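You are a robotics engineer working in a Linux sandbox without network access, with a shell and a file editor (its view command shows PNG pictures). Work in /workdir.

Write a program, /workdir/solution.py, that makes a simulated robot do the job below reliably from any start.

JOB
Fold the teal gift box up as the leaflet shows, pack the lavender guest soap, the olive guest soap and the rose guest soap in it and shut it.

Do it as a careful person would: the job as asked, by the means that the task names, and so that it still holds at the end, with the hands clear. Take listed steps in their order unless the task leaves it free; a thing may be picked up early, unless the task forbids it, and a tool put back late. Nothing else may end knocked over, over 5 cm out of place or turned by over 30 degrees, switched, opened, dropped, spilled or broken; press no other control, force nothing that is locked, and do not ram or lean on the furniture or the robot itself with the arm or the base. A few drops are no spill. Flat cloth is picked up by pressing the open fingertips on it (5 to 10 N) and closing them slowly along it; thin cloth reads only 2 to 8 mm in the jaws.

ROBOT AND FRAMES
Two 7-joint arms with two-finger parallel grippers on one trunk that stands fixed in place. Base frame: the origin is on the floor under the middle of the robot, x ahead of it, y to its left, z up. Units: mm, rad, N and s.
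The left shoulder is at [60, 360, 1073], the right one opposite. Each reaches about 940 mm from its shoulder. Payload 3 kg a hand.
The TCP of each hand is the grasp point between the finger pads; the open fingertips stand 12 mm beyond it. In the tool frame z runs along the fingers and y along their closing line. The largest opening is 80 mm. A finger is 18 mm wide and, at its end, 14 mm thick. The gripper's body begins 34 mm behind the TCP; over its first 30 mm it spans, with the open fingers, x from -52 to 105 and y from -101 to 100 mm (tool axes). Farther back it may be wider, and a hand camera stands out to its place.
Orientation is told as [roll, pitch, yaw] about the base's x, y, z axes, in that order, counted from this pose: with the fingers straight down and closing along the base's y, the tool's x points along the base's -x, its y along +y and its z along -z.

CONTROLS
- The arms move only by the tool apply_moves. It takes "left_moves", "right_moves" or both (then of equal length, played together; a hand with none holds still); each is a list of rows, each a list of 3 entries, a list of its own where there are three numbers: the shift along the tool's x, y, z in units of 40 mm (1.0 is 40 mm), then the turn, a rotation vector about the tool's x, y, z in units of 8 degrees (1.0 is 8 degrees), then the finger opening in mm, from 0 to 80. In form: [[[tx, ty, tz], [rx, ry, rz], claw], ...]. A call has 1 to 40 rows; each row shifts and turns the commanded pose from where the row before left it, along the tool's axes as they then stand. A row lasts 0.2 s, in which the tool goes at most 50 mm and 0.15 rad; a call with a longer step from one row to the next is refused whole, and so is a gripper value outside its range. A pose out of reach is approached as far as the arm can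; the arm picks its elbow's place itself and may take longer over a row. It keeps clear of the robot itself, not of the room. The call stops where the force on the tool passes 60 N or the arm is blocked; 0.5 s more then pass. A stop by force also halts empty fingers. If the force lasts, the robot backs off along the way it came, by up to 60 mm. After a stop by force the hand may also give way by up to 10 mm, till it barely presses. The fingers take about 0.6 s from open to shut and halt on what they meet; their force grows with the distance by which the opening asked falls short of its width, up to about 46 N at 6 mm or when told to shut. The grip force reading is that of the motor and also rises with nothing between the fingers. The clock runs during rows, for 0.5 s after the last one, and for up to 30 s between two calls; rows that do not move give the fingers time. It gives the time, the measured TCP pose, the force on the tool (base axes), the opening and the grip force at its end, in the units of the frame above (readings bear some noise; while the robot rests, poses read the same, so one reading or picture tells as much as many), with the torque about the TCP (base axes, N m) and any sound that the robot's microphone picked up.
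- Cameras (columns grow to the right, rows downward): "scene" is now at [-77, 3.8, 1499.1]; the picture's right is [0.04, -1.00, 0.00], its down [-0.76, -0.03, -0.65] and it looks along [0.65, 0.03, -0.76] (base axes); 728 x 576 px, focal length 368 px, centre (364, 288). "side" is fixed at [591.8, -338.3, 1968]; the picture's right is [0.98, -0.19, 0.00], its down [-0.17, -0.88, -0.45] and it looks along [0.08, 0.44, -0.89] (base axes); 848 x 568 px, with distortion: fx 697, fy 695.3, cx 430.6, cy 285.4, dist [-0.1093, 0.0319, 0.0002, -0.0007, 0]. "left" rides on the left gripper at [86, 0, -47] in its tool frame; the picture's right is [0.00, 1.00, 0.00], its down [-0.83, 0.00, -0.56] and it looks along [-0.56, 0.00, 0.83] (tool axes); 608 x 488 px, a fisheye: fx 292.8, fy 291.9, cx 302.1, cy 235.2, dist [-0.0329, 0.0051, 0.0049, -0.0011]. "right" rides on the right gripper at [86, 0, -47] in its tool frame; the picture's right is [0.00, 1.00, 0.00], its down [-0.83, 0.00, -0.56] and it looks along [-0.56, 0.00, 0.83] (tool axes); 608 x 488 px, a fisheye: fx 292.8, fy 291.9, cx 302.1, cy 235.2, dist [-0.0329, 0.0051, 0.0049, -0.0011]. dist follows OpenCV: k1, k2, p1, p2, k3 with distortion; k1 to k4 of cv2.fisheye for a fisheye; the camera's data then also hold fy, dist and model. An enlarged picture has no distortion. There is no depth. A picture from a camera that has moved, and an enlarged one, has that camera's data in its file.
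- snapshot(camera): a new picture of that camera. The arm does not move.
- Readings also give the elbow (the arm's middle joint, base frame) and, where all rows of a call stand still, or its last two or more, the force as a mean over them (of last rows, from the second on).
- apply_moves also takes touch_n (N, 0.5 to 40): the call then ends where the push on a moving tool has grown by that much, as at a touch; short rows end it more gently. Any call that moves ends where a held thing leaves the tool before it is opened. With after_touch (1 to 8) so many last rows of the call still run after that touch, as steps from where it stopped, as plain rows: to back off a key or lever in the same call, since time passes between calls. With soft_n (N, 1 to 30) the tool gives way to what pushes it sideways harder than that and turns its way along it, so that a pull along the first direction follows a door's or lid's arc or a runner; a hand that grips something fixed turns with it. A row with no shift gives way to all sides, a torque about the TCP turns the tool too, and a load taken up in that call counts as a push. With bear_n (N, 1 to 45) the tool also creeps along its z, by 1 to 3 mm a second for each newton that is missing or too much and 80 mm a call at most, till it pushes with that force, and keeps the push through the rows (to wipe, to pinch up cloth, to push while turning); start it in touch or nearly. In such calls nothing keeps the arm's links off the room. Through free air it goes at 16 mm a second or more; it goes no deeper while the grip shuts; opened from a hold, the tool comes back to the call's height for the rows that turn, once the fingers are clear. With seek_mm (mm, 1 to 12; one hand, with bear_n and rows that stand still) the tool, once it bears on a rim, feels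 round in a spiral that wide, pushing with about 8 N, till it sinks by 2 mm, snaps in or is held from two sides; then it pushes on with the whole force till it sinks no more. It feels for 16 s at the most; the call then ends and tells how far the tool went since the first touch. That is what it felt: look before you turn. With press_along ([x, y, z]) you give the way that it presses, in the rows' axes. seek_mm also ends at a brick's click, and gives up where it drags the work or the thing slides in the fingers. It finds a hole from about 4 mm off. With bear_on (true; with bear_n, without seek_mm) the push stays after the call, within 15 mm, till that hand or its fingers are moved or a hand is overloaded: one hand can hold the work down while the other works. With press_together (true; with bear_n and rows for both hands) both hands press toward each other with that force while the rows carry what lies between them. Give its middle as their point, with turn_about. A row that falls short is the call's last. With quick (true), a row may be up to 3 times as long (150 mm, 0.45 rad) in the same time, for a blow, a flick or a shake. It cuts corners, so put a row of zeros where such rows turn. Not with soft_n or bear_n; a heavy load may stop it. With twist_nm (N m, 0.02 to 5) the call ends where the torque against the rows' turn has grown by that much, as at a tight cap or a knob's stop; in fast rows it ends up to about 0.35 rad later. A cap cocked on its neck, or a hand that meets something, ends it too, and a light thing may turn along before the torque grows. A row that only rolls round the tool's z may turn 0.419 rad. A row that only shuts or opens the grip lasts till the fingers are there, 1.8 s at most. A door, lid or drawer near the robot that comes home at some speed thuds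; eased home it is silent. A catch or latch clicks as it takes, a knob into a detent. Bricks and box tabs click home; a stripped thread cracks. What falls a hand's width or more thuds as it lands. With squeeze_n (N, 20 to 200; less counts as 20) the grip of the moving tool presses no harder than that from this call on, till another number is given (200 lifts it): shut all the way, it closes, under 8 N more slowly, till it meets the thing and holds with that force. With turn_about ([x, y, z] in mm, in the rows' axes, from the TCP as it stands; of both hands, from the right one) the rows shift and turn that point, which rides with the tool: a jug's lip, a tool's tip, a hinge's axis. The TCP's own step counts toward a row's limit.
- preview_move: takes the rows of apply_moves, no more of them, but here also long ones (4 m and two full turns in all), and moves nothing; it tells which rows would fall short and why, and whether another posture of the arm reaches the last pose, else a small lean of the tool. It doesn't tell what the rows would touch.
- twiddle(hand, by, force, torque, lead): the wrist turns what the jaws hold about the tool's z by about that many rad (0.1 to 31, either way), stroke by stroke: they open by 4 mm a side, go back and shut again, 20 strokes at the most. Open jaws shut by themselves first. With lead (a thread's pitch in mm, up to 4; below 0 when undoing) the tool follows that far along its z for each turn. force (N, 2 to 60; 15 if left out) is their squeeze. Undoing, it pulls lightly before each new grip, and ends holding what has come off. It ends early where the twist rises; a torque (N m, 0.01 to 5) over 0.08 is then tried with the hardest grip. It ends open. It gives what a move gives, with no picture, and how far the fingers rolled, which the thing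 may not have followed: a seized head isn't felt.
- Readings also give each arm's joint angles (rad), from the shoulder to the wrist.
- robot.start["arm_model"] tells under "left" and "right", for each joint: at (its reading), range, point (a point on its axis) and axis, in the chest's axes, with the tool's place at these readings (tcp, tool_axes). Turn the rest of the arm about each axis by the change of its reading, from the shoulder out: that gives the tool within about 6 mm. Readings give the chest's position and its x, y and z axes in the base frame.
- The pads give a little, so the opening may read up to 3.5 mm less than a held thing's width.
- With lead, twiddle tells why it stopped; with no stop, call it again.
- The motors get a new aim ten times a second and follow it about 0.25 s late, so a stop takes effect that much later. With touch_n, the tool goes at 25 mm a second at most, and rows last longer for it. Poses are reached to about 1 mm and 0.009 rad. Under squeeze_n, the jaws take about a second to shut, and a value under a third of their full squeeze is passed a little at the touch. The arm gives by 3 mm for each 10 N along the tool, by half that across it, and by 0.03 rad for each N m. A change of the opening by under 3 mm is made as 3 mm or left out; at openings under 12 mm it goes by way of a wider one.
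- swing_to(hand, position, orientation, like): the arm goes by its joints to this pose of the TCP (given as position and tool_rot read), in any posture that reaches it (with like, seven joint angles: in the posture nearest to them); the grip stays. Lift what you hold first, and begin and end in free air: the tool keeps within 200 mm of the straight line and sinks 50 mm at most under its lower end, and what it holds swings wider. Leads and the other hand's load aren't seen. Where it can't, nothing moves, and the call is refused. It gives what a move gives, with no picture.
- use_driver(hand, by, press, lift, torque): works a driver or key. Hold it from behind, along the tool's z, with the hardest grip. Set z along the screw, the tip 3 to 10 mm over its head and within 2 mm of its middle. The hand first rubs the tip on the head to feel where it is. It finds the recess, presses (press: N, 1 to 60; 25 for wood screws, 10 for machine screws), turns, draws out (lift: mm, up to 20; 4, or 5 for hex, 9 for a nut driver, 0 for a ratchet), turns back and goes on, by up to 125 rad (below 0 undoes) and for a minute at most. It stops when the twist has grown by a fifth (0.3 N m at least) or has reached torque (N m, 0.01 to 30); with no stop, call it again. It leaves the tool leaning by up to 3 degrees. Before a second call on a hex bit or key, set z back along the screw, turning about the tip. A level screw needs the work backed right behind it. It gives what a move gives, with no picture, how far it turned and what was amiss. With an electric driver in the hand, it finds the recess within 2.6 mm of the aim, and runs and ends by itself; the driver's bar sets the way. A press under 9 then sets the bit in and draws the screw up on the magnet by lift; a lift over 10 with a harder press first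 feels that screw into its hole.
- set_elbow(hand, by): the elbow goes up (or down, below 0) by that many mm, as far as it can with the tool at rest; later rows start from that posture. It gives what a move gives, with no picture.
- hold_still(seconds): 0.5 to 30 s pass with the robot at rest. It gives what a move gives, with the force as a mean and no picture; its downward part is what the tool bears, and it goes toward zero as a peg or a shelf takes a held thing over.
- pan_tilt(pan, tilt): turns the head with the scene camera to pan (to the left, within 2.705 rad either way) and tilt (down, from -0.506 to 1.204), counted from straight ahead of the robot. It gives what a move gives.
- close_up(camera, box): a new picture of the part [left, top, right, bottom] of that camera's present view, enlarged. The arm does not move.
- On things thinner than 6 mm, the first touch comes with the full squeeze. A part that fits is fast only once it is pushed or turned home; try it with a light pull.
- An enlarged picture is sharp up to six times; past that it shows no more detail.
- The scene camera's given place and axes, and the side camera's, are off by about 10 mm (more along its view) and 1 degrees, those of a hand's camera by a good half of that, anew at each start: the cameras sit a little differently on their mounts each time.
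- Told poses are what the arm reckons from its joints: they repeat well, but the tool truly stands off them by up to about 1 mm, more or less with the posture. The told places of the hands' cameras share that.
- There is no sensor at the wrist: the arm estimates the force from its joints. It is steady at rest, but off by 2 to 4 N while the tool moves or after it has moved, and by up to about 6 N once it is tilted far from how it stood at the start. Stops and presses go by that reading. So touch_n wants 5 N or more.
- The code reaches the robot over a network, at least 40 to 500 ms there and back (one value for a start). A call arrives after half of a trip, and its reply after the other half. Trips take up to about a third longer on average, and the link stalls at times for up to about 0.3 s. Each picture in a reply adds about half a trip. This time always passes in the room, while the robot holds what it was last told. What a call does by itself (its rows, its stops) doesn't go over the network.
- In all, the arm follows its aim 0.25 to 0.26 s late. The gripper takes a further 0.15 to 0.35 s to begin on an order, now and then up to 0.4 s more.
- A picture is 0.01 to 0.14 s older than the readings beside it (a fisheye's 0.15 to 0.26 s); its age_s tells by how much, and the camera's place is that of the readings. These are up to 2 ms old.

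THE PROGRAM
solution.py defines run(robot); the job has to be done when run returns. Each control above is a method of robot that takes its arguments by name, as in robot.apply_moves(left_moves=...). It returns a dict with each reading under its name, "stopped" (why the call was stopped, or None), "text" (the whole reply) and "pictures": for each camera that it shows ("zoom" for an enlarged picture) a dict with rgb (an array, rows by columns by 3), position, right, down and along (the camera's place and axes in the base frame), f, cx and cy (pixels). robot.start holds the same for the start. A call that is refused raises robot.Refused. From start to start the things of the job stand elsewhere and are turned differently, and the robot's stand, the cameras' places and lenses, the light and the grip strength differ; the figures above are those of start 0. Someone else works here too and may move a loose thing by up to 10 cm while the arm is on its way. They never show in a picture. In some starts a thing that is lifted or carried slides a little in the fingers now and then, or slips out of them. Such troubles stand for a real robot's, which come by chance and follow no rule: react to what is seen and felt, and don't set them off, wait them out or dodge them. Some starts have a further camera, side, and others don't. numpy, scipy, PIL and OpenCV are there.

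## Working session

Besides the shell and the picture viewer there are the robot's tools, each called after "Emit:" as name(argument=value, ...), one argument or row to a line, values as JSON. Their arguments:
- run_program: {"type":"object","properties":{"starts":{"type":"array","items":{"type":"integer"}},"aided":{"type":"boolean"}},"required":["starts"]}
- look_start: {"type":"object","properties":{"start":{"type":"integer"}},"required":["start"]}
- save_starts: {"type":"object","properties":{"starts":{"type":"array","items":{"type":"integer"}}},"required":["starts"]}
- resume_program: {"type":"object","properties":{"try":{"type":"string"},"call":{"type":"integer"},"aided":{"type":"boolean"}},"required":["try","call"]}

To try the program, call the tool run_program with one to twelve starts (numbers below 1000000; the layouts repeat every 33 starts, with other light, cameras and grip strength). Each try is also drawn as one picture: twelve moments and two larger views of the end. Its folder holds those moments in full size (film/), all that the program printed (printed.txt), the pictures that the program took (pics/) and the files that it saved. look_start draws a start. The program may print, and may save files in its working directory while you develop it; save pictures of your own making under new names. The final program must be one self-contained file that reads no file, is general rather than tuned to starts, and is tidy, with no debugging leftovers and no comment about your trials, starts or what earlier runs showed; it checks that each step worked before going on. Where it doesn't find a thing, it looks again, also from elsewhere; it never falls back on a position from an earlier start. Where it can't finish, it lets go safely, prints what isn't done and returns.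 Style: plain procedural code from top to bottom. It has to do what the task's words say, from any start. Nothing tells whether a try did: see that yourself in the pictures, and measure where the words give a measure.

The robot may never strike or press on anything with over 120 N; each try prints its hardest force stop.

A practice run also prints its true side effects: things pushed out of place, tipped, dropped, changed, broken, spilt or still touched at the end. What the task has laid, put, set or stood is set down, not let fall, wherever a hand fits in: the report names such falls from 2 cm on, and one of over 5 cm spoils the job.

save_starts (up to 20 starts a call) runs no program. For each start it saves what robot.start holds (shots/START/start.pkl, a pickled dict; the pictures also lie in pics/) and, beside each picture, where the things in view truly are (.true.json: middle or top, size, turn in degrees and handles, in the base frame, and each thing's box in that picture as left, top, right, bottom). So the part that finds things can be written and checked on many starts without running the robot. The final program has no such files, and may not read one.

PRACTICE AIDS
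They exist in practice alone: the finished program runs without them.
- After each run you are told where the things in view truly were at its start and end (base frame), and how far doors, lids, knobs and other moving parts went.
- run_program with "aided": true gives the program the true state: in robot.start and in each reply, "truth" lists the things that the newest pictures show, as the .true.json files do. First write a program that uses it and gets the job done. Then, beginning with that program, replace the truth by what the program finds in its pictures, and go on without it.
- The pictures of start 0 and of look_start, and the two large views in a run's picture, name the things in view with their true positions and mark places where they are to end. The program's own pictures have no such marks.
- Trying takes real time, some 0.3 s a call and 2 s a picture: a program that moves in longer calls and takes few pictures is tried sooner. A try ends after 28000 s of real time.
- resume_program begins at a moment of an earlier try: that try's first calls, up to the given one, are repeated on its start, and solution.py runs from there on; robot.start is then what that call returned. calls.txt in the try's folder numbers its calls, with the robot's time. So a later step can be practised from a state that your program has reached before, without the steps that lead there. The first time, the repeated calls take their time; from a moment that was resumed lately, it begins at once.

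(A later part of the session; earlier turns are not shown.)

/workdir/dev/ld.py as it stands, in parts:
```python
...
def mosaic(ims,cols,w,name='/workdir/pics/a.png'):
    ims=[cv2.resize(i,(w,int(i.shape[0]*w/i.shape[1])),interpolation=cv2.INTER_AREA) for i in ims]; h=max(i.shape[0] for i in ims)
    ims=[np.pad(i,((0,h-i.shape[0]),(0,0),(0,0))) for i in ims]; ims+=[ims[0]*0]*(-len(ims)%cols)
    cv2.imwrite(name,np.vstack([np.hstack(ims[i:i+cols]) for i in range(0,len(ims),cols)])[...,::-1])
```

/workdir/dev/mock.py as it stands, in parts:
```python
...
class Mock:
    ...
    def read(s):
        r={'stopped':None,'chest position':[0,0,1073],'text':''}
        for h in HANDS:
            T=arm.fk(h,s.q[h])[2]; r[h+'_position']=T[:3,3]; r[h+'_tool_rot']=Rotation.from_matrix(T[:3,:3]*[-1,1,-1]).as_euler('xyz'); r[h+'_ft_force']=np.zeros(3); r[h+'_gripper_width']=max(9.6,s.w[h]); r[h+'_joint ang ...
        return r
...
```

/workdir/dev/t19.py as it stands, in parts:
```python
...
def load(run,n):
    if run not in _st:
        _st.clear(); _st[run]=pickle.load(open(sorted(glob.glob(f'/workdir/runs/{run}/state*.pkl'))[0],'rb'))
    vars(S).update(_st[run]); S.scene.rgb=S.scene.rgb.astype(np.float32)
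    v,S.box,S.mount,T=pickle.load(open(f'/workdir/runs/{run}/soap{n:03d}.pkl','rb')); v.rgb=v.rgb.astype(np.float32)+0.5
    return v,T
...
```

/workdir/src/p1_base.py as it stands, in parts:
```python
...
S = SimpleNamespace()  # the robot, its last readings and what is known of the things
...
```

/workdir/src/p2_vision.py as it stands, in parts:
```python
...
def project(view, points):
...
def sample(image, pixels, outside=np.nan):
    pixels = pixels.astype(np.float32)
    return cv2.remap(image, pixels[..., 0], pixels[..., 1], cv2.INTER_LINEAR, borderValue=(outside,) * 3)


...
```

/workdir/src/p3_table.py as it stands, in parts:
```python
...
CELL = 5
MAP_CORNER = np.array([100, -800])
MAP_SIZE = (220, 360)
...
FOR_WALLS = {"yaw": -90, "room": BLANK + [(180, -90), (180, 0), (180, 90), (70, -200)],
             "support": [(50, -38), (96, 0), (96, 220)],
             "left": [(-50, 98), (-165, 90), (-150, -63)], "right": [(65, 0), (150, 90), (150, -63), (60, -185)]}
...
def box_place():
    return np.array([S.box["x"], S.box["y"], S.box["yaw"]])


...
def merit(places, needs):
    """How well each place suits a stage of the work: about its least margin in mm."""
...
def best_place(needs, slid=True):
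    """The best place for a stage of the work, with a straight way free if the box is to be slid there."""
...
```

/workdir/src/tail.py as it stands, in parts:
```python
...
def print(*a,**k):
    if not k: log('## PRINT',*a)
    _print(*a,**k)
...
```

```bash
cd /workdir && ls runs | tail -20 && ls runs/074_start661 && cat runs/074_start661/printed.txt | head -50 && cat src/p3_table.py
```

```text
072_start344
072_start368
072_start375
072_start377
072_start404
072_start433
072_start450
073_start344
074_start660
074_start661
074_start662
074_start663
074_start664
074_start665
074_start666
074_start667
074_start668
074_start669
074_start670
074_start671
calls.txt
film
film.png
log.txt
look043.jpg
look043.pkl
look044.jpg
look044.pkl
look045.jpg
look045.pkl
pics
printed.txt
soap025.pkl
soap026.pkl
soap027.pkl
soap028.pkl
soap029.pkl
soap030.pkl
soap031.pkl
soap032.pkl
soap033.pkl
soap034.pkl
soap035.pkl
soap036.pkl
soap037.pkl
soap038.pkl
soap039.pkl
soap040.pkl
soap041.pkl
soap042.pkl
solution.py
state024.pkl
state042.pkl
text.txt
place_blank: the flat box is not where both hands reach it
place_blank: the flat box is not where both hands reach it
place_blank: the flat box is not where both hands reach it
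place_blank: the flat box is not where both hands reach it
Not done: bringing the box within reach, folding the left side, folding the right side, folding the left ears, folding the right ears, rolling the front wall, turning the box, folding the back wall, laying the lid on the table, folding a wing, folding a wing, folding the flap, standing the box on its floor, firming the tabs, packing the lavender soap, packing the olive soap, packing the rose soap, checking that all soaps are in, shutting the lid
# ---------------------------------------------------------------- room on the table

CELL = 5
MAP_CORNER = np.array([100, -800])
MAP_SIZE = (220, 360)
BOARD_BORDER = 50  # the soaps' board, which looks much like the table, reaches this far beyond them
FRICTION_RADIUS = 150
# Points on the blank's edge to push at, with the heading into the card.
PUSH_POINTS = [(144.4, -35, 180), (144.4, 35, 180), (142.5, -80, 180), (142.5, 78, 180), (132, 183, 180),
               (0, -162.2, 90), (53, -165, 90), (0, 262.7, 270), (58, 262.7, 270)]

# What each stage needs: the box's yaw against the arms' line of approach, and points of the box's plan
# that have to be free, to lie on the table, and to be within reach of each wrist.
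BLANK = [(91, -165), (140, -112), (144, -40), (144, 35), (140, 110), (132, 200), (75, 263), (0, 263), (0, -165),
         (50, -80), (50, 0), (50, 90), (50, 180)]
ON_THE_WAY = {"room": BLANK, "support": [(60, 46), (35, -5), (35, 100)]}
FOR_WALLS = {"yaw": -90, "room": BLANK + [(180, -90), (180, 0), (180, 90), (70, -200)],
             "support": [(50, -38), (96, 0), (96, 220)],
             "left": [(-50, 98), (-165, 90), (-150, -63)], "right": [(65, 0), (150, 90), (150, -63), (60, -185)]}
TRAY = [(98, -63), (98, -20), (98, 25), (98, 70), (98, 115), (129, 155), (132, 200), (75, 263), (25, 263),
        (0, 150), (0, 30), (0, -63), (50, -63)]
FOR_WINGS = {"yaw": 90, "tipped": 1, "room": TRAY + [(170, 182), (60, 300)], "support": [(96, -30), (85, 215)],
             "left": [(0, 70), (150, 182), (40, 143)], "right": [(-108, 195), (-150, 182), (-60, 290)]}
FOR_LID = {"yaw": 0, "tipped": 0, "room": TRAY + [(40, -110), (0, 300)], "support": [(70, -62), (70, 200)],
           "left": [(45, 0), (-45, 0), (0, 330)], "right": [(45, 0), (-45, 0), (0, -200)]}


def distance_from(mask, pitch=CELL):
    return cv2.distanceTransform((~mask).astype(np.uint8), cv2.DIST_L2, 5) * pitch


def broad_parts(mask, width):
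    return cv2.morphologyEx(mask.astype(np.uint8), cv2.MORPH_OPEN, np.ones((width, width)))


def map_table():
    """Maps how far each place lies inside the table's edge, and how far from the other things on it."""
    cells = MAP_CORNER + CELL * np.indices(MAP_SIZE).T
    pixels = project(S.scene, np.insert(cells.astype(float), 2, S.box["z"], -1))
    from_box = distance_from(sample(silhouette(S.scene, box_faces()), pixels, 0) > 0.5)
    colour = np.log(cv2.blur(sample(S.scene.rgb, pixels, 0), (3, 3)) + 1)
    colour -= np.median(colour[(from_box > 15) & (from_box < 60)], 0)
    shade = colour.mean(-1)
    bare = (length(colour - shade[..., None]) < 0.12) & (shade > -0.35) | (from_box < 15)
    labels = cv2.connectedComponents(broad_parts(bare, 13), connectivity=4)[1]
    top = ((labels == np.median(labels[from_box == 0])) & (from_box > 50)).astype(np.uint8)
    top = cv2.fillConvexPoly(top, cv2.convexHull(cv2.findNonZero(top)), 1) > 0
    S.inside = distance_from(~top) - distance_from(top)
    S.room = distance_from(broad_parts((S.inside > 20) & ~bare, 6) > 0)


def mapped(table_map, points):
    cells = np.clip((points - MAP_CORNER) / CELL + 0.5, 0, np.array(MAP_SIZE) - 1).astype(int)
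    return table_map[cells[..., 1], cells[..., 0]]


def box_place():
    return np.array([S.box["x"], S.box["y"], S.box["yaw"]])


def laid(places, points):
    """Where points of the box's plan lie on the table, for each of its places (x, y, yaw)."""
    x, y, yaw = np.moveaxis(places, -1, 0)[..., None]
    a, b = np.asarray(points).T
    return np.stack([x + a * cos(yaw) - b * sin(yaw), y + a * sin(yaw) + b * cos(yaw)], -1)


def mirrored(points):
    return points + [(-x, y) for x, y in points]


def reach_margin(hand, points):
    distance = length(points - SHOULDER[hand])
    return np.minimum(np.minimum(790 - distance, distance - 300), points[..., 0] - 290)


def table_margin(places, needs):
    """By how many mm each place gives the room and the support that a stage of the work needs."""
    room = mapped(S.room, laid(places, mirrored(needs["room"]))).min(-1) - BOARD_BORDER
    return np.minimum(room, mapped(S.inside, laid(places, mirrored(needs["support"]))).min(-1) - 10)


def merit(places, needs):
    """How well each place suits a stage of the work: about its least margin in mm."""
    margins = [table_margin(places, needs), np.full(places.shape[:-1], 50)]
    margins += [reach_margin(hand, laid(places, needs[hand])).min(-1) for hand in HANDS]
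    between_arms = np.mean([heading_of(places[..., :2] - SHOULDER[hand]) for hand in HANDS], 0)
    askew = wrap(places[..., 2] - between_arms - needs["yaw"])
    return -8 * np.logaddexp.reduce(-np.array(margins) / 8) - (askew / 8) ** 2


def best_place(needs, slid=True):
    """The best place for a stage of the work, with a straight way free if the box is to be slid there."""
    places = np.mgrid[380:860:10, -250:500:10, -20:51:5].reshape(3, -1).T + [0, 0, needs["yaw"]]
    merits = merit(places, needs)
    way = places - box_place()
    way[:, 2] = wrap(way[:, 2])
    for part in (0.2, 0.4, 0.6, 0.8) if slid else ():
        room = mapped(S.room, laid(box_place() + part * way, mirrored(TRAY))).min(-1)
        merits += np.minimum(0, room - BOARD_BORDER - 10)
    return places[np.argmax(merits - length(way) / 100)].astype(float)


def push_result(contact, heading, distance):
    """How a push on a point of the flat blank shifts and turns it, in the box's frame."""
    arm = np.append(contact, 0) - BALANCE
    spin = np.cross(arm, toward(heading)) / FRICTION_RADIUS ** 2
    travel_of_middle = distance / length(toward(heading) + np.cross(spin, arm))
    turn = np.degrees(spin * travel_of_middle)
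    result = frame(travel_of_middle * toward(heading + turn[2] / 2)) @ turned_about(BALANCE, turn)
    return np.append(result[:2, 3], turn[2])


def plan_push(goal):
    """The first of the few pushes that bring the flat blank nearest to a place, or None if none would help."""
    pushes = [(contact, inward, inward + slant, distance)
              for x, y, normal in PUSH_POINTS for contact, inward in (((x, y), normal), ((-x, y), 180 - normal))
              for slant in (-20, 0, 20) for distance in (12, 25, 45, 75, 110)]
    fingers = np.array([contact - 25 * toward(inward)[:2] for contact, inward, _, _ in pushes])
    halves, results = (np.array([push_result(contact, heading, part * distance)
                                 for contact, _, heading, distance in pushes]) for part in (0.5, 1))

    def after(places, changes):
        return np.dstack([laid(places, changes[:, :2]), places[:, 2:] + changes[:, 2]])

    def remaining(places):
        off = places - goal
        return np.hypot(length(off[..., :2]), 2.6 * wrap(off[..., 2]))

    places, spent, firsts = box_place()[None], np.zeros(1), None
    best = (remaining(places)[0], None)
    for _ in range(7):
        ends = after(places, results)
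        margin = np.minimum(table_margin(ends, ON_THE_WAY), table_margin(after(places, halves), ON_THE_WAY))
        starts = laid(places, fingers)
        margin = np.minimum(margin, mapped(S.room, starts) - BOARD_BORDER)
        strokes = np.array([starts, starts + ends[..., :2] - places[:, None, :2]])
        reaches = np.array([reach_margin(hand, strokes).min(0) for hand in HANDS])
        too_far = reaches.max(0) < (10 if firsts is None else 25)
        if firsts is None:
            pushes = [(HANDS[k], *push) for k, push in zip(reaches[:, 0].argmax(0), pushes)]
        costs = (spent[:, None] + 5 + np.maximum(0, 30 - margin) ** 2 / 20 + 1000 * too_far).ravel()
        ends = ends.reshape(-1, 3)
        order = np.argsort(costs + remaining(ends))[:3000]
        order = order[np.sort(np.unique(np.round(ends[order] / [14, 14, 5]), axis=0, return_index=True)[1])][:100]
        firsts = order if firsts is None else firsts[order // len(pushes)]
        places, spent = ends[order], costs[order]
        best = min(best, (spent[0] + remaining(places)[0], pushes[firsts[0]]), key=lambda plan: plan[0])
    return best[1]
```

```bash
cd /workdir && cat src/p1_base.py src/tail.py dev/ld.py b.sh
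```

```text
"""Folds the teal gift box as its leaflet shows, packs the three guest soaps in it and shuts it.

Lengths are in mm and angles in degrees. The box's frame has its origin under the middle of the
box's floor, with x along the long side, y toward the lid and z up.
"""
from functools import partial
from itertools import product
from types import SimpleNamespace

import cv2
import numpy as np
from scipy.optimize import least_squares
from scipy.spatial.transform import Rotation

HANDS = ("left", "right")
SHOULDER = {"left": np.array([60.0, 360.0]), "right": np.array([60.0, -360.0])}
PARK = {"left": (350.0, 480.0, 1060.0), "right": (345.0, -280.0, 1110.0)}
PARKED_ELBOW = {"left": 55, "right": 0}
ELBOW_OUT = {"left": 42, "right": 18}  # leaves room between the wrists where both hands work on the box
UP = np.array([0.0, 0.0, 1.0])
TIP = (0.0, 0.0, 12.0)  # between the fingertips, in the tool's frame
FINGER_HALF_WIDTH = 8.7
FINGER_THICKNESS = 13.0
TOUCH_GAP = 0.6  # how far the hand gives way after it has stopped at a touch

S = SimpleNamespace()  # the robot, its last readings and what is known of the things


class Stuck(Exception):
    """A step cannot go on."""


# ---------------------------------------------------------------- geometry

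def cos(angle):
    return np.cos(np.radians(angle))


def sin(angle):
    return np.sin(np.radians(angle))


def toward(heading):
    return np.stack([cos(heading), sin(heading), np.zeros_like(heading)], -1)


def heading_of(vector):
    return np.degrees(np.arctan2(vector[..., 1], vector[..., 0]))


def wrap(angle, period=360):
    return (angle + period / 2) % period - period / 2


def length(vector):
    return np.linalg.norm(vector, axis=-1)


def frame(place=(0, 0, 0), turn=(0, 0, 0)):
    matrix = np.eye(4)
    matrix[:3, :3] = Rotation.from_rotvec(np.radians(turn)).as_matrix()
    matrix[:3, 3] = place
    return matrix


def turned_about(point, turn):
    return frame(point, turn) @ frame(-np.asarray(point))


def turn_of(matrix):
    return np.degrees(Rotation.from_matrix(matrix[:3, :3]).as_rotvec())


def carried(matrix, points):
    return np.asarray(points) @ matrix[:3, :3].T + matrix[:3, 3]


# ---------------------------------------------------------------- the box

CARD = 3.0
BACK_CREASE = np.array([0.0, 61.7, 1.5])
LID_CREASE = np.array([0.0, 61.7, 49.5])  # with the back wall up
FRONT = -58.0  # y of the middle of the finished front wall
RIM = 51.0
BACK_BEND = 42.5  # the angle that the back wall springs back to from square
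KEPT_BEND = 0.58  # the part of a deep bend that stays when the card springs back
BALANCE = np.array([0.0, 46.0, 0.0])  # the flat blank's centre of mass
SIDES = {"left": -1, "right": 1}


def make_panels():
    """Each panel's parent, a point of its crease, the way it points and its outline, all as laid flat."""
    def whole(half):
        return half + [(-x, y) for x, y in reversed(half)]

    panels = {
        "floor": (None, (0, 0), (0, 1), whole([(96.5, -61.6), (96.5, 61.7)])),
        "front wall": ("floor", (0, -61.6), (0, -1), whole([(96.5, -109.6), (96.5, -61.6)])),
        "wall top": ("front wall", (0, -109.6), (0, -1), whole([(93.8, -116.4), (93.8, -109.6)])),
        "inner wall": ("wall top", (0, -116.4), (0, -1),
                       whole([(35, -162.2), (38, -165), (68, -165), (71, -162.2), (91, -162.2), (93.8, -116.4)])),
        "back wall": ("floor", (0, 61.7), (0, 1), whole([(96.5, 61.7), (96.5, 109.7)])),
        "lid": ("back wall", (0, 109.7), (0, 1), whole([(92, 109.7), (92, 222.7)])),
        "flap": ("lid", (0, 222.7), (0, 1), whole([(87, 222.7), (75, 262.7)])),
    }
    for side, s in SIDES.items():
        for part, parent, crease, out, outline in (
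                ("side", "floor", (96.5, 0), (1, 0), [(96.5, -58.2), (144.4, -58.2), (144.4, 58.2), (96.5, 58.2)]),
                ("front ear", f"{side} side", (120, -58.2), (0, -1),
                 [(99.5, -58.2), (99.5, -117.8), (132.6, -117.8), (142.5, -98), (142.5, -58.2)]),
                ("back ear", f"{side} side", (120, 58.2), (0, 1),
                 [(142.5, 58.2), (142.5, 94), (132.6, 114), (99.5, 114), (99.5, 58.2)]),
                ("wing", "lid", (92, 180), (1, 0),
                 [(92, 115), (103, 119), (118, 135), (129, 154), (132, 165), (132, 200.5), (92, 216.5)])):
            panels[f"{side} {part}"] = (parent, (s * crease[0], crease[1]), (s * out[0], out[1]),
                                        [(s * x, y) for x, y in outline[::s]])
    return panels


PANELS = make_panels()


def ground_frame():
    """The box's frame as it would be with the floor on the table."""
    return frame((S.box["x"], S.box["y"], S.box["z"]), (0, 0, S.box["yaw"]))


def tray_frame():
    """The frame of the box's floor. Tipped by 0 the box stands on its floor, and by 1 it rests on its back wall."""
    return ground_frame() @ turned_about(BACK_CREASE, (-S.box["tipped"] * S.box["back wall"], 0, 0))


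def box_faces():
    """Both faces of each panel in the base frame, anticlockwise as seen from outside."""
    placed = {None: tray_frame()}
    faces = []
    for name, (parent, crease, out, outline) in PANELS.items():
        placed[name] = placed[parent] @ turned_about((*crease, CARD / 2), S.box[name] * np.cross((*out, 0), UP))
        under = np.pad(np.array(outline, float), ((0, 0), (0, 1)))
        faces += [carried(placed[name], under + CARD * UP), carried(placed[name], under[::-1])]
    return faces


# ---------------------------------------------------------------- moving

def tool(hand):
    matrix = frame(S.read[hand + "_position"] - S.height_error[hand] * UP)
    matrix[:3, :3] = Rotation.from_euler("xyz", S.read[hand + "_tool_rot"]).as_matrix() * [-1, 1, -1]
    return matrix


def where(hand, corner=TIP):
    """Where a corner of the hand is, in the box's frame."""
    return carried(np.linalg.inv(ground_frame()) @ tool(hand), corner)


def attitude(heading, lean=(0, 0)):
    """Tool axes with the fingers down, the camera toward the heading and the wrist leant toward x and y."""
    z = -np.array([*np.tan(np.radians(lean)), 1.0])
    z /= length(z)
    y = np.cross(z, toward(heading))
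    y /= length(y)
    return np.column_stack([np.cross(y, z), y, z])


def spot(point, axes, opening, corner=TIP, within=None):
    """A waypoint that puts a corner of the hand on a point of the box's frame, or of the frame given."""
    matrix = frame(np.asarray(point) - axes @ corner)
    matrix[:3, :3] = axes
    return (ground_frame() if within is None else within) @ matrix, opening


def shifted(hand, shift=(0, 0, 0), opening=None):
    """A waypoint at a shift, along the box's axes, from where the hand is aimed."""
    return frame(ground_frame()[:3, :3] @ shift) @ S.aim[hand], S.opening[hand] if opening is None else opening


def play(paths, **options):
    """Runs one row for each waypoint of each hand's path, and tells whether the hands got to the end."""
    moves = {}
    for hand, path in paths.items():
        rows = moves[hand + "_moves"] = []
        for pose, opening in path:
            step = np.linalg.inv(S.aim[hand]) @ pose
            rows.append([(step[:3, 3] / 40).tolist(), (turn_of(step) / 8).tolist(), float(opening)])
            S.aim[hand], S.opening[hand] = pose, opening
    S.read = S.robot.apply_moves(**moves, **options)
    S.clicks += str(S.read.get("heard", "")).count("click")
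    arrived = not S.read["stopped"]
    for hand in paths:
        force = length(S.read[hand + "_ft_force"])
        miss = np.linalg.inv(tool(hand)) @ S.aim[hand]
        arrived = arrived and length(miss[:3, 3]) < 5 + 0.35 * force and length(turn_of(miss)) < 5
        # Under a load the tool stands off its aim, and the next rows count from the aim.
        if not arrived or force < 5 or "bear_n" in options:
            S.aim[hand] = tool(hand)
    return arrived


def move(hand, *waypoints, step=35, **options):
    """Goes straight from waypoint to waypoint, and tells whether the hand got to the end."""
    path, last = [], S.aim[hand]
    for pose, opening in waypoints:
        leg = np.linalg.inv(last) @ pose
        shift, turn = leg[:3, 3], turn_of(leg)
        rows = int(max(length(shift) / step, length(turn) / 8)) + 1
        path += [(last @ frame(shift * k / rows, turn * k / rows), opening) for k in range(1, rows + 1)]
        last = pose
    return all(play({hand: path[k:k + 40]}, **options) for k in range(0, len(path), 40))


def go(hand, *waypoints, **options):
    """A move that has to get to its end. A small miss is made up for."""
    arrived = move(hand, *waypoints, **options)
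    if not arrived and not S.read["stopped"] and length((tool(hand) - waypoints[-1][0])[:3, 3]) < 12:
        arrived = move(hand, waypoints[-1], **options)
    if not arrived:
        raise Stuck(f"the {hand} hand did not get where it was sent ({S.read['stopped'] or 'it fell short'})")


def grip(hand, opening, **options):
    """Opens or shuts the fingers and gives the opening that they came to."""
    move(hand, shifted(hand, opening=opening), **options)
    return S.read[hand + "_gripper_width"]


def touch_down(hand, depth, step=1.5):
    if move(hand, shifted(hand, -depth * UP), step=step, touch_n=6) or not S.read["stopped"]:
        raise Stuck(f"the {hand} hand felt nothing under it")


def bear(hand, force, along=-UP, **options):
    """Presses along a direction of the box's frame."""
    along = tool(hand)[:3, :3].T @ ground_frame()[:3, :3] @ along
    play({hand: [shifted(hand)] * 6}, bear_n=force, press_along=along.tolist(), **options)


def wait(seconds):
    S.read = S.robot.hold_still(seconds=seconds)


def rise(hand, height):
    """Lifts the fingertips to a height over the table, first easing off what they press on."""
    if length(S.read[hand + "_ft_force"]) > 8:
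        move(hand, shifted(hand, 20 * UP), step=8)
        S.aim[hand] = tool(hand)
    if where(hand)[2] < height - 5:
        move(hand, shifted(hand, (height - where(hand)[2]) * UP), step=20)


def wrist_turn(hand, pose):
    """How far the wrist is turned from the middle of its range."""
    return wrap(heading_of(pose[:3, 0]) - heading_of(SHOULDER[hand] - pose[:2, 3]) - 45 * SIDES[hand])


def clear_height():
    return max(100, np.vstack(box_faces())[:, 2].max() - S.box["z"] + 50)


def posture(hand, pose, swivel):
    """Joint angles, in rad, that put the tool at a pose with the elbow swung outward by an angle."""
    model, side = S.arm_model[hand], SIDES[hand]

    def misses(angles):
        link, joints = frame(S.read["chest position"]), []
        for point, axis, turn in zip(model["point"], np.array(model["axis"]), np.degrees(angles - model["at"])):
            joints.append(carried(link, point))
            link = link @ turned_about(point, turn * axis)
        elbow, wrist = joints[3] - joints[0], joints[4] - joints[0]
        out = np.cross(wrist, UP)
        swung = np.degrees(np.arctan2(side * elbow @ out, elbow @ np.cross(out, wrist) / length(wrist)))
        askew = link[:3, :3] @ np.transpose(model["tool_axes"]) - pose[:3, :3]
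        return [*(carried(link, model["tcp"]) - pose[:3, 3]), *(100 * askew.ravel()), swung - swivel]

    bearing = side * heading_of(pose[:2, 3] - SHOULDER[hand])
    guess = [bearing - 1.6 * swivel, 45, 1.5 * swivel, 120, -1.5 * swivel, 55, -side * wrist_turn(hand, pose) - 45]
    angles = least_squares(misses, np.radians(guess), max_nfev=40).x
    if swivel and angles[1] < 0:  # the shoulder's three joints give the same posture in two ways
        angles[:3] = angles[:3] * [1, -1, 1] + [np.pi, 0, np.pi]
    middle = np.mean(model["range"], 1)
    return middle + wrap(angles - middle, 2 * np.pi)


def swing(hand, pose, swivel=0):
    """Goes through free air by the joints, and tells whether the robot found a way."""
    orientation = Rotation.from_matrix(pose[:3, :3] * [-1, 1, -1]).as_euler("xyz")
    try:
        S.read = S.robot.swing_to(hand=hand, position=pose[:3, 3].tolist(), orientation=orientation.tolist(),
                                  like=posture(hand, pose, swivel).tolist())
    except S.robot.Refused:
        return False
    S.aim[hand] = tool(hand)
    return True


def is_parked(hand):
    return length(tool(hand)[:3, 3] - PARK[hand]) < 10


def travel(hand, waypoint, height=None, elbow_out=True):
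    """Goes up, across and down to a waypoint, with the wrist turning the way that its joint allows."""
    height, (end, opening) = height or clear_height(), waypoint
    over = frame(max(0, S.box["z"] + height - carried(end, TIP)[2]) * UP) @ end
    way = over[:3, 3] - PARK[hand]
    if is_parked(hand) and length(way) > 10:
        move(hand, (frame(0.4 * way) @ S.aim[hand], opening), step=45)
        swing(hand, frame(-0.08 * way) @ over, ELBOW_OUT[hand] * elbow_out)
    rise(hand, height)
    start = S.aim[hand]
    turn = wrist_turn(hand, end) - wrist_turn(hand, start)
    turn += wrap(heading_of(end[:3, 0]) - heading_of(start[:3, 0]) - turn)
    halfway = frame((over[:3, 3] - start[:3, 3]) / 2) @ turned_about(start[:3, 3], turn / 2 * UP) @ start
    go(hand, *[(pose, opening) for pose in ([halfway] if abs(turn) > 120 else []) + [over, end]])


def park(*hands):
    """Takes the arms out of the scene camera's view of the work."""
    hands = [hand for hand in hands if not is_parked(hand)]
    for hand in hands:
        rise(hand, clear_height() + 20)
    for hand in hands:
        pose, opening = spot(PARK[hand], attitude(180), S.opening[hand], (0, 0, 0), np.eye(4))
        swing(hand, frame(0.4 * (tool(hand)[:3, 3] - PARK[hand])) @ pose, PARKED_ELBOW[hand])
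        travel(hand, (pose, opening))




import sys as _sys, time as _time, pickle as _pickle, traceback as _tb
np.set_printoptions(suppress=True,precision=1,linewidth=200)
ABBR={"left side":"LS","right side":"RS","left front ear":"LFE","right front ear":"RFE","left back ear":"LBE","right back ear":"RBE","front wall":"FW","wall top":"WT","inner wall":"IW","back wall":"BW","lid":"LID","left lid wing":"LW","right lid wing":"RW","lid flap":"FL"}
TR={}; SHOWN={}
def log(*a):
    with open('log.txt','a') as f: print(*a,file=f)
class Spy:
    def __init__(s,r): s.r=r; s.start=r.start; s.Refused=r.Refused; s.n=0; s.t=0
    def __getattr__(s,name):
        def call(**kw):
            fs=[f.name for f in _tb.extract_stack()][:-1]; fs=fs[len(fs)-fs[::-1].index('run'):]
            try: r=getattr(s.r,name)(**kw)
            except s.Refused as e: log('## REFUSED',s.n,name,e); raise
            s.n+=1; s.t=r.get('clock',s.t)
            for t in r.get('truth') or []: TR[t['name'].replace('teal gift box','box')]=t
            now={a:round(TR['box '+k]['now']) for k,a in ABBR.items() if 'box '+k in TR}
            for k,t in TR.items():
                if k=='box' or 'soap' in k: now[k[:4]]=(*[round(v) for v in t['centre']],round(t['yaw']),round(t.get('tilt',0)))
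            ch=[k for k in now if k not in SHOWN or np.abs(np.subtract(now[k],SHOWN[k])).max()>1]; SHOWN.update({k:now[k] for k in ch})
            o=[f'{s.n} t{s.t:.0f}','/'.join(f for f in fs if f not in('play','move','go','<genexpr>','<listcomp>','attempt','stage','_run'))[-40:]]
            if 'left_position' in r and hasattr(S,'box'):
                S.read=r
                for h in HANDS:
                    if h+'_moves' in kw: o+=[h[0].upper(),where(h),'F',np.round(ground_frame()[:3,:3].T@r[h+'_ft_force']).astype(int),f"g{r[h+'_gripper_width']:.1f}"]
            if r.get('stopped'): o+=['touch' if 'as much as was asked' in r['stopped'] else 'STOP:'+r['stopped'][26:150]]
            o+=['SHORT:'+l.split('can: ')[-1][:110] for l in r['text'].split('\n') if 'out of reach' in l]
            if name=='swing_to': o+=['swing',kw['hand'],np.array(r[kw['hand']+'_joint angles'])]
            if r.get('heard'): o+=['HEARD',r['heard']]
            with open('text.txt','a') as f: print(s.n,[l for l in r['text'].split('\n') if not l.startswith(('left_','right_','chest','head','clock')) or 'joint a' in l or 'elbow' in l],file=f)
            log(*o,*[f'{k}={now[k]}'.replace(' ','') for k in ch]); return r
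        return call
def cmp(tag):
    if 'box' not in TR: return log('##',tag,S.robot.n,box_place(),' '.join(f"{a}={S.box[k.replace('lid ','')]:.0f}" for k,a in ABBR.items()))
    T=TR['box']; c=carried(tray_frame(),[0,0,1.5])
    log('##',tag,S.robot.n,f't{S.robot.t:.0f}',np.round(box_place()),'err',np.array([*(c-T['centre']),wrap(S.box['yaw']-T['yaw'])]),' '.join(f"{a}={S.box[k.replace('lid ','')]:.0f}/{TR['box '+k]['now']:.0f}" for k,a in ABBR.items() if 'box '+k in TR and (k.replace('lid ','') in S.unchecked or abs(S.box[k.replace('lid ','')]-TR['box '+k]['now'])>8)))
_rc=read_creases; _lk=look; LQ=[]
def read_creases(view,panels):
    q=_rc(view,panels); LQ.append((q,view)); return q
def look():
    LQ.clear(); un=dict(S.unchecked)
    try: _lk()
    finally:
        view=LQ[-1][1]; u2,S.unchecked=S.unchecked,un; cmp('look '+'/'.join(f'{max(a for a,_ in LQ[k:k+2]):.2f}' for k in range(0,min(16,len(LQ)),2))+(f" tip{S.box['tipped']:.0f}" if S.box['tipped'] else '')); S.unchecked=u2
        im=view.rgb.astype(np.uint8); _pickle.dump((SimpleNamespace(**{**vars(view),'rgb':im}),dict(S.box),S.mount,TR),open(f'look{S.robot.n:03d}.pkl','wb'))
        for f in box_faces(): cv2.polylines(im,[np.round(project(view,f)).astype(np.int32)],True,(255,255,0))
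        cv2.imwrite(f'look{S.robot.n:03d}.jpg',im[...,::-1])
def keep(): _pickle.dump({k:(SimpleNamespace(**{**vars(v),'rgb':v.rgb.astype(np.uint8)}) if k=='scene' else v) for k,v in vars(S).items() if k not in('robot','read')},open(f'state{S.robot.n:03d}.pkl','wb'))
_ss=spot_soap
def spot_soap(view,name):
    r=_ss(view,name); t=TR.get(name+' guest soap')
    if not r: log('## soap',name,view.camera,'none')
    if r:
        log('## soap',name,view.camera,np.round([r[k] for k in 'xyz']),r['size'][1],*(['err',np.array([r[k] for k in 'xyz'])-t['centre'],round(wrap(r['yaw']-t['yaw'],180),1)] if t else []))
    if 1:
        im=view.rgb.astype(np.uint8); _pickle.dump((SimpleNamespace(**{**vars(view),'rgb':im}),dict(S.box),S.mount,TR),open(f'soap{S.robot.n:03d}.pkl','wb'))
    return r
_at=attempt; FIRST=0; LAST=99; NSTEP=[0]
def attempt(step,*a):
    NSTEP[0]+=1
    if NSTEP[0]==FIRST: vars(S).update(STATE); S.scene=snapshot('scene'); wait(0.5)
    if not FIRST<=NSTEP[0]<=LAST: return
    _at(step,*a); keep(); log('## done',NSTEP[0],step.__name__,S.robot.n,f't{S.robot.t:.0f}')
_print=print
def print(*a,**k):
    if not k: log('## PRINT',*a)
    _print(*a,**k)
_run=run; N0=0
def run(robot):
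    spy=Spy(robot); spy.n=N0; spy.start={'arm_model':None,**spy.start}; _run(spy)
import sys,pickle,time,glob; sys.path.append('/workdir')
exec(''.join(open(f).read() for f in sorted(glob.glob('/workdir/src/p*.py'))))
np.set_printoptions(suppress=True,precision=1,linewidth=200)
STARTS=[0,2,3,37,7,9,47,44,18,6]
def fresh():
    S.height_error=dict.fromkeys(HANDS,0)
    S.box=dict.fromkeys([*PANELS,'x','y','yaw','tipped'],0.0); S.box['z']=750; S.mount={c:np.zeros(6) for c in('scene','left','right')}
def data(s): return pickle.load(open(f'/workdir/runs/031_start{s}/data.pkl','rb'))
def mosaic(ims,cols,w,name='/workdir/pics/a.png'):
    ims=[cv2.resize(i,(w,int(i.shape[0]*w/i.shape[1])),interpolation=cv2.INTER_AREA) for i in ims]; h=max(i.shape[0] for i in ims)
    ims=[np.pad(i,((0,h-i.shape[0]),(0,0),(0,0))) for i in ims]; ims+=[ims[0]*0]*(-len(ims)%cols)
    cv2.imwrite(name,np.vstack([np.hstack(ims[i:i+cols]) for i in range(0,len(ims),cols)])[...,::-1])
#!/bin/bash
cd /workdir; cat src/p*.py src/tail.py src/$1.py > solution.py; python -c "import ast;ast.parse(open('solution.py').read())"; date
```

```bash
cd /workdir && cat runs/074_start661/log.txt | cut -c1-220 | grep '##' ; cat > dev/t40.py <<'E'
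exec(open('dev/ld.py').read())
st=pickle.load(open('runs/074_start661/state042.pkl','rb')); vars(S).update(st); S.scene.rgb=S.scene.rgb.astype(np.float32)
print(S.box, best_place(FOR_WALLS), merit(best_place(FOR_WALLS)[None],FOR_WALLS), merit(box_place()[None],FOR_WALLS))
cells = MAP_CORNER + CELL * np.indices(MAP_SIZE).T
pixels = project(S.scene, np.insert(cells.astype(float), 2, S.box["z"], -1))
im=sample(S.scene.rgb,pixels,0).astype(np.uint8)
o=im.copy(); o[S.inside<0]//=2; o[S.room==0]=(255,0,0)
f=lambda a: np.ascontiguousarray(a.transpose(1,0,2)[::-1,::-1])
mosaic([S.scene.rgb.astype(np.uint8),f(im),f(o)],2,728)
E
python dev/t40.py; cat src/p4_look.py
```

```text
## done 1 survey 24 t48
## soap lavender scene none
## soap lavender scene none
## soap lavender scene none
## soap lavender scene none
## soap lavender scene none
## soap lavender scene [478. -48. 767.] 36
## soap olive scene none
## soap olive scene none
## soap olive scene none
## soap olive scene none
## soap olive scene none
## soap olive scene [535. -92. 767.] 36
## soap rose scene none
## soap rose scene none
## soap rose scene none
## soap rose scene none
## soap rose scene none
## soap rose scene [ 592. -136.  767.] 36
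## done 2 map_soaps 42 t48
## PRINT place_blank: the flat box is not where both hands reach it
## look 1.00/1.00 43 [530.7 290.  -77.5] LS=0 RS=0 LFE=0 RFE=0 LBE=0 RBE=0 FW=0 WT=0 IW=0 BW=0 LID=0 LW=0 RW=0 FL=0
## PRINT place_blank: the flat box is not where both hands reach it
## look 1.00/1.00 44 [530.7 290.  -77.5] LS=0 RS=0 LFE=0 RFE=0 LBE=0 RBE=0 FW=0 WT=0 IW=0 BW=0 LID=0 LW=0 RW=0 FL=0
## PRINT place_blank: the flat box is not where both hands reach it
## look 1.00/1.00 45 [530.7 290.  -77.5] LS=0 RS=0 LFE=0 RFE=0 LBE=0 RBE=0 FW=0 WT=0 IW=0 BW=0 LID=0 LW=0 RW=0 FL=0
## PRINT place_blank: the flat box is not where both hands reach it
## PRINT Not done: bringing the box within reach, folding the left side, folding the right side, folding the left ears, folding the right ears, rolling the front wall, turning the box, folding the back wall, laying the l
{'floor': 0.0, 'front wall': 0.0, 'wall top': 0.0, 'inner wall': 0.0, 'back wall': 0.0, 'lid': 0.0, 'flap': 0.0, 'left side': 0.0, 'left front ear': 0.0, 'left back ear': 0.0, 'left wing': 0.0, 'right side': 0.0, 'right front ear': 0.0, 'right back ear': 0.0, 'right wing': 0.0, 'x': np.float64(530.6479180037463), 'y': np.float64(290.0398578120173), 'yaw': np.float64(-77.4833549556515), 'tipped': 0.0, 'z': np.float64(746.3000239999919)} [490. 270. -80.] [23.] [-13.6]
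# ---------------------------------------------------------------- finding the box

def mount_unknowns(camera):
    return [(S.mount[camera], k, 10 if k < 3 else 1) for k in range(6)]


def box_field(view):
    """A view's tealness, with allowance for a warm colour cast on the box."""
    colours = view.rgb[(silhouette(view, box_faces()) > 0) & (tealness(view.rgb, 1.3) > 5)]
    if len(colours) < 2000:
        return tealness(view.rgb)
    red, green, blue = np.median(colours, 0)
    return tealness(view.rgb, min(TEAL_RATIO, 0.75 * (green + blue) / 2 / (red + 1)))


def fit_box(view, unknowns, reach):
    return fit(view, box_field(view), box_faces, unknowns, reach)


def box_close_up():
    return close_up(np.vstack(box_faces()), 60)


def view_from_above(hand, point, aside=0, turn=0, height=185):
    """A view of a point on the table from the hand's camera."""
    out = point[:2] - SHOULDER[hand]
    heading = heading_of(out) + 180
    out = out + (85 * toward(heading + turn) + aside * toward(heading + 90))[:2]
    place = SHOULDER[hand] + out * np.clip(length(out), 330, 740) / length(out)
    above = spot((*place, S.box["z"] + height), attitude(heading + turn), 80, within=np.eye(4))
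    travel(hand, above, elbow_out=False)
    return snapshot(hand)


def views_of_the_table():
    """One view after another, for as long as something is not found."""
    S.scene = snapshot("scene")
    yield S.scene
    for hand, x, y in (("right", 560, -200), ("left", 650, 50), ("left", 600, 350)):
        yield view_from_above(hand, np.array([x, y]), height=230)
        park(hand)


def read_creases(view, panels):
    """Finds how far these panels are folded, up to the angles given, and gives the share of the outline seen."""
    teal = box_field(view) > 0
    for name, most in 3 * list(panels.items()):
        scores = {}
        for S.box[name] in np.linspace(0, most, 19):
            scores[S.box[name]] = overlap(view, box_faces(), teal) + S.box[name] / 20000
        S.box[name] = max(scores, key=scores.get)
    return fit_box(view, place_unknowns(S.box) + [(S.box, name, 1) for name in panels], 8)


def expect(angles):
    """Notes how far panels are about to be folded, for the next look to check."""
    S.box.update(angles)
    S.unchecked.update(angles)


def half_folded():
    return {name: angle / 2 for name, angle in S.unchecked.items() if name in PANELS}


def match_box():
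    """Tries the box as expected, a little out of place and half folded. Gives the best share seen and that box."""
    park(*HANDS)
    before, view, trials = dict(S.box), box_close_up(), []
    panels = {name: angle for name, angle in S.unchecked.items() if name in PANELS}
    stances = (0, 1) if "tipped" in S.unchecked else [S.box["tipped"]]
    for shape, tipped, reach in product(({}, half_folded()), stances, (5, 30)):
        S.box.update({**before, **shape}, tipped=tipped)
        fit_box(view, place_unknowns(S.box), reach)
        trials.append((read_creases(view, panels) - 0.03 * bool(shape), dict(S.box)))
    S.box.update(before)
    return best_of(trials)


def look():
    """Finds where the box is now, and how far the panels that were last worked on are folded."""
    if 0 < S.box["back wall"] < BACK_BEND + 3 and not S.box["tipped"]:
        S.unchecked.setdefault("back wall", BACK_BEND)  # it sags under the open lid's weight
    before, sprung = dict(S.box), {**S.box, **half_folded()}
    trials = [(0.65, None), match_box()]
    if best_of(trials)[0] < 0.78:
        loose = {name: before[name] for name in PANELS if before[name] not in (0, 90)}
        if before["tipped"]:
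            loose.pop("back wall", None)
        if before["back wall"]:
            loose["tipped"] = 1
        S.unchecked = {**loose, **S.unchecked}
        trials.append(match_box())
        for view in views_of_the_table():
            for shape in (before, sprung):
                S.box.update(shape)
                trials += [match_box()] if search_box(view, True) else []
            if best_of(trials)[1]:
                break
    found = best_of(trials)[1]
    S.box.update(found or before)
    if not found:
        raise Stuck("the box is not to be seen as it should be")
    S.unchecked = {}


def align_scene_camera():
    """Corrects the scene camera's place so that it shows the box where the left hand's camera did."""
    park(*HANDS)
    view = box_close_up()
    fit_box(view, mount_unknowns("scene")[3:], 45)
    return fit_box(view, mount_unknowns("scene"), 10) > 0.6


def survey():
    """Finds the flat blank, feels the table's height, and uses the blank to correct the cameras' places."""
    S.mount = {camera: np.zeros(6) for camera in ("scene", *HANDS)}
    for hand in HANDS:
        out = tool(hand)[:2, 3] - SHOULDER[hand]
        go(hand, (frame((*(out * (340 / length(out) - 1)), 0)) @ tool(hand), 80))
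    park(*HANDS)
    if not any(search_box(view, view.camera != "scene") for view in views_of_the_table()):
        raise Stuck("the flat box is nowhere to be seen")
    park(*HANDS)
    first_view = box_close_up()
    fit_box(first_view, place_unknowns(S.box) + [(S.box, "z", 50)], 15)
    middle = carried(ground_frame(), BALANCE)
    travel("left", spot(middle + 70 * UP, attitude(180), 0, within=np.eye(4)))
    touch_down("left", 120, step=4)
    rise("left", where("left")[2] + 8)
    touch_down("left", 30, step=1)
    S.box["z"] += where("left")[2] - CARD - TOUCH_GAP

    views = [view_from_above("left", middle, aside, turn) for aside, turn in ((100, 50), (-100, 50), (0, -110))]
    fit_box(views[2], place_unknowns(S.box), 45)
    for width in np.geomspace(25, 3, 8):
        matches = [match_outline(view, box_field(view), box_faces, width) for view in views]
        adjust(place_unknowns(S.box) + mount_unknowns("left"), [misses for misses, _ in matches], width / 3)
    if (min(share for _, share in matches) < 0.5 or not align_scene_camera()
            or match_outline(first_view, box_field(first_view), box_faces, 8)[1] < 0.6):
        raise Stuck("the views of the flat box do not agree")
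    map_table()
```

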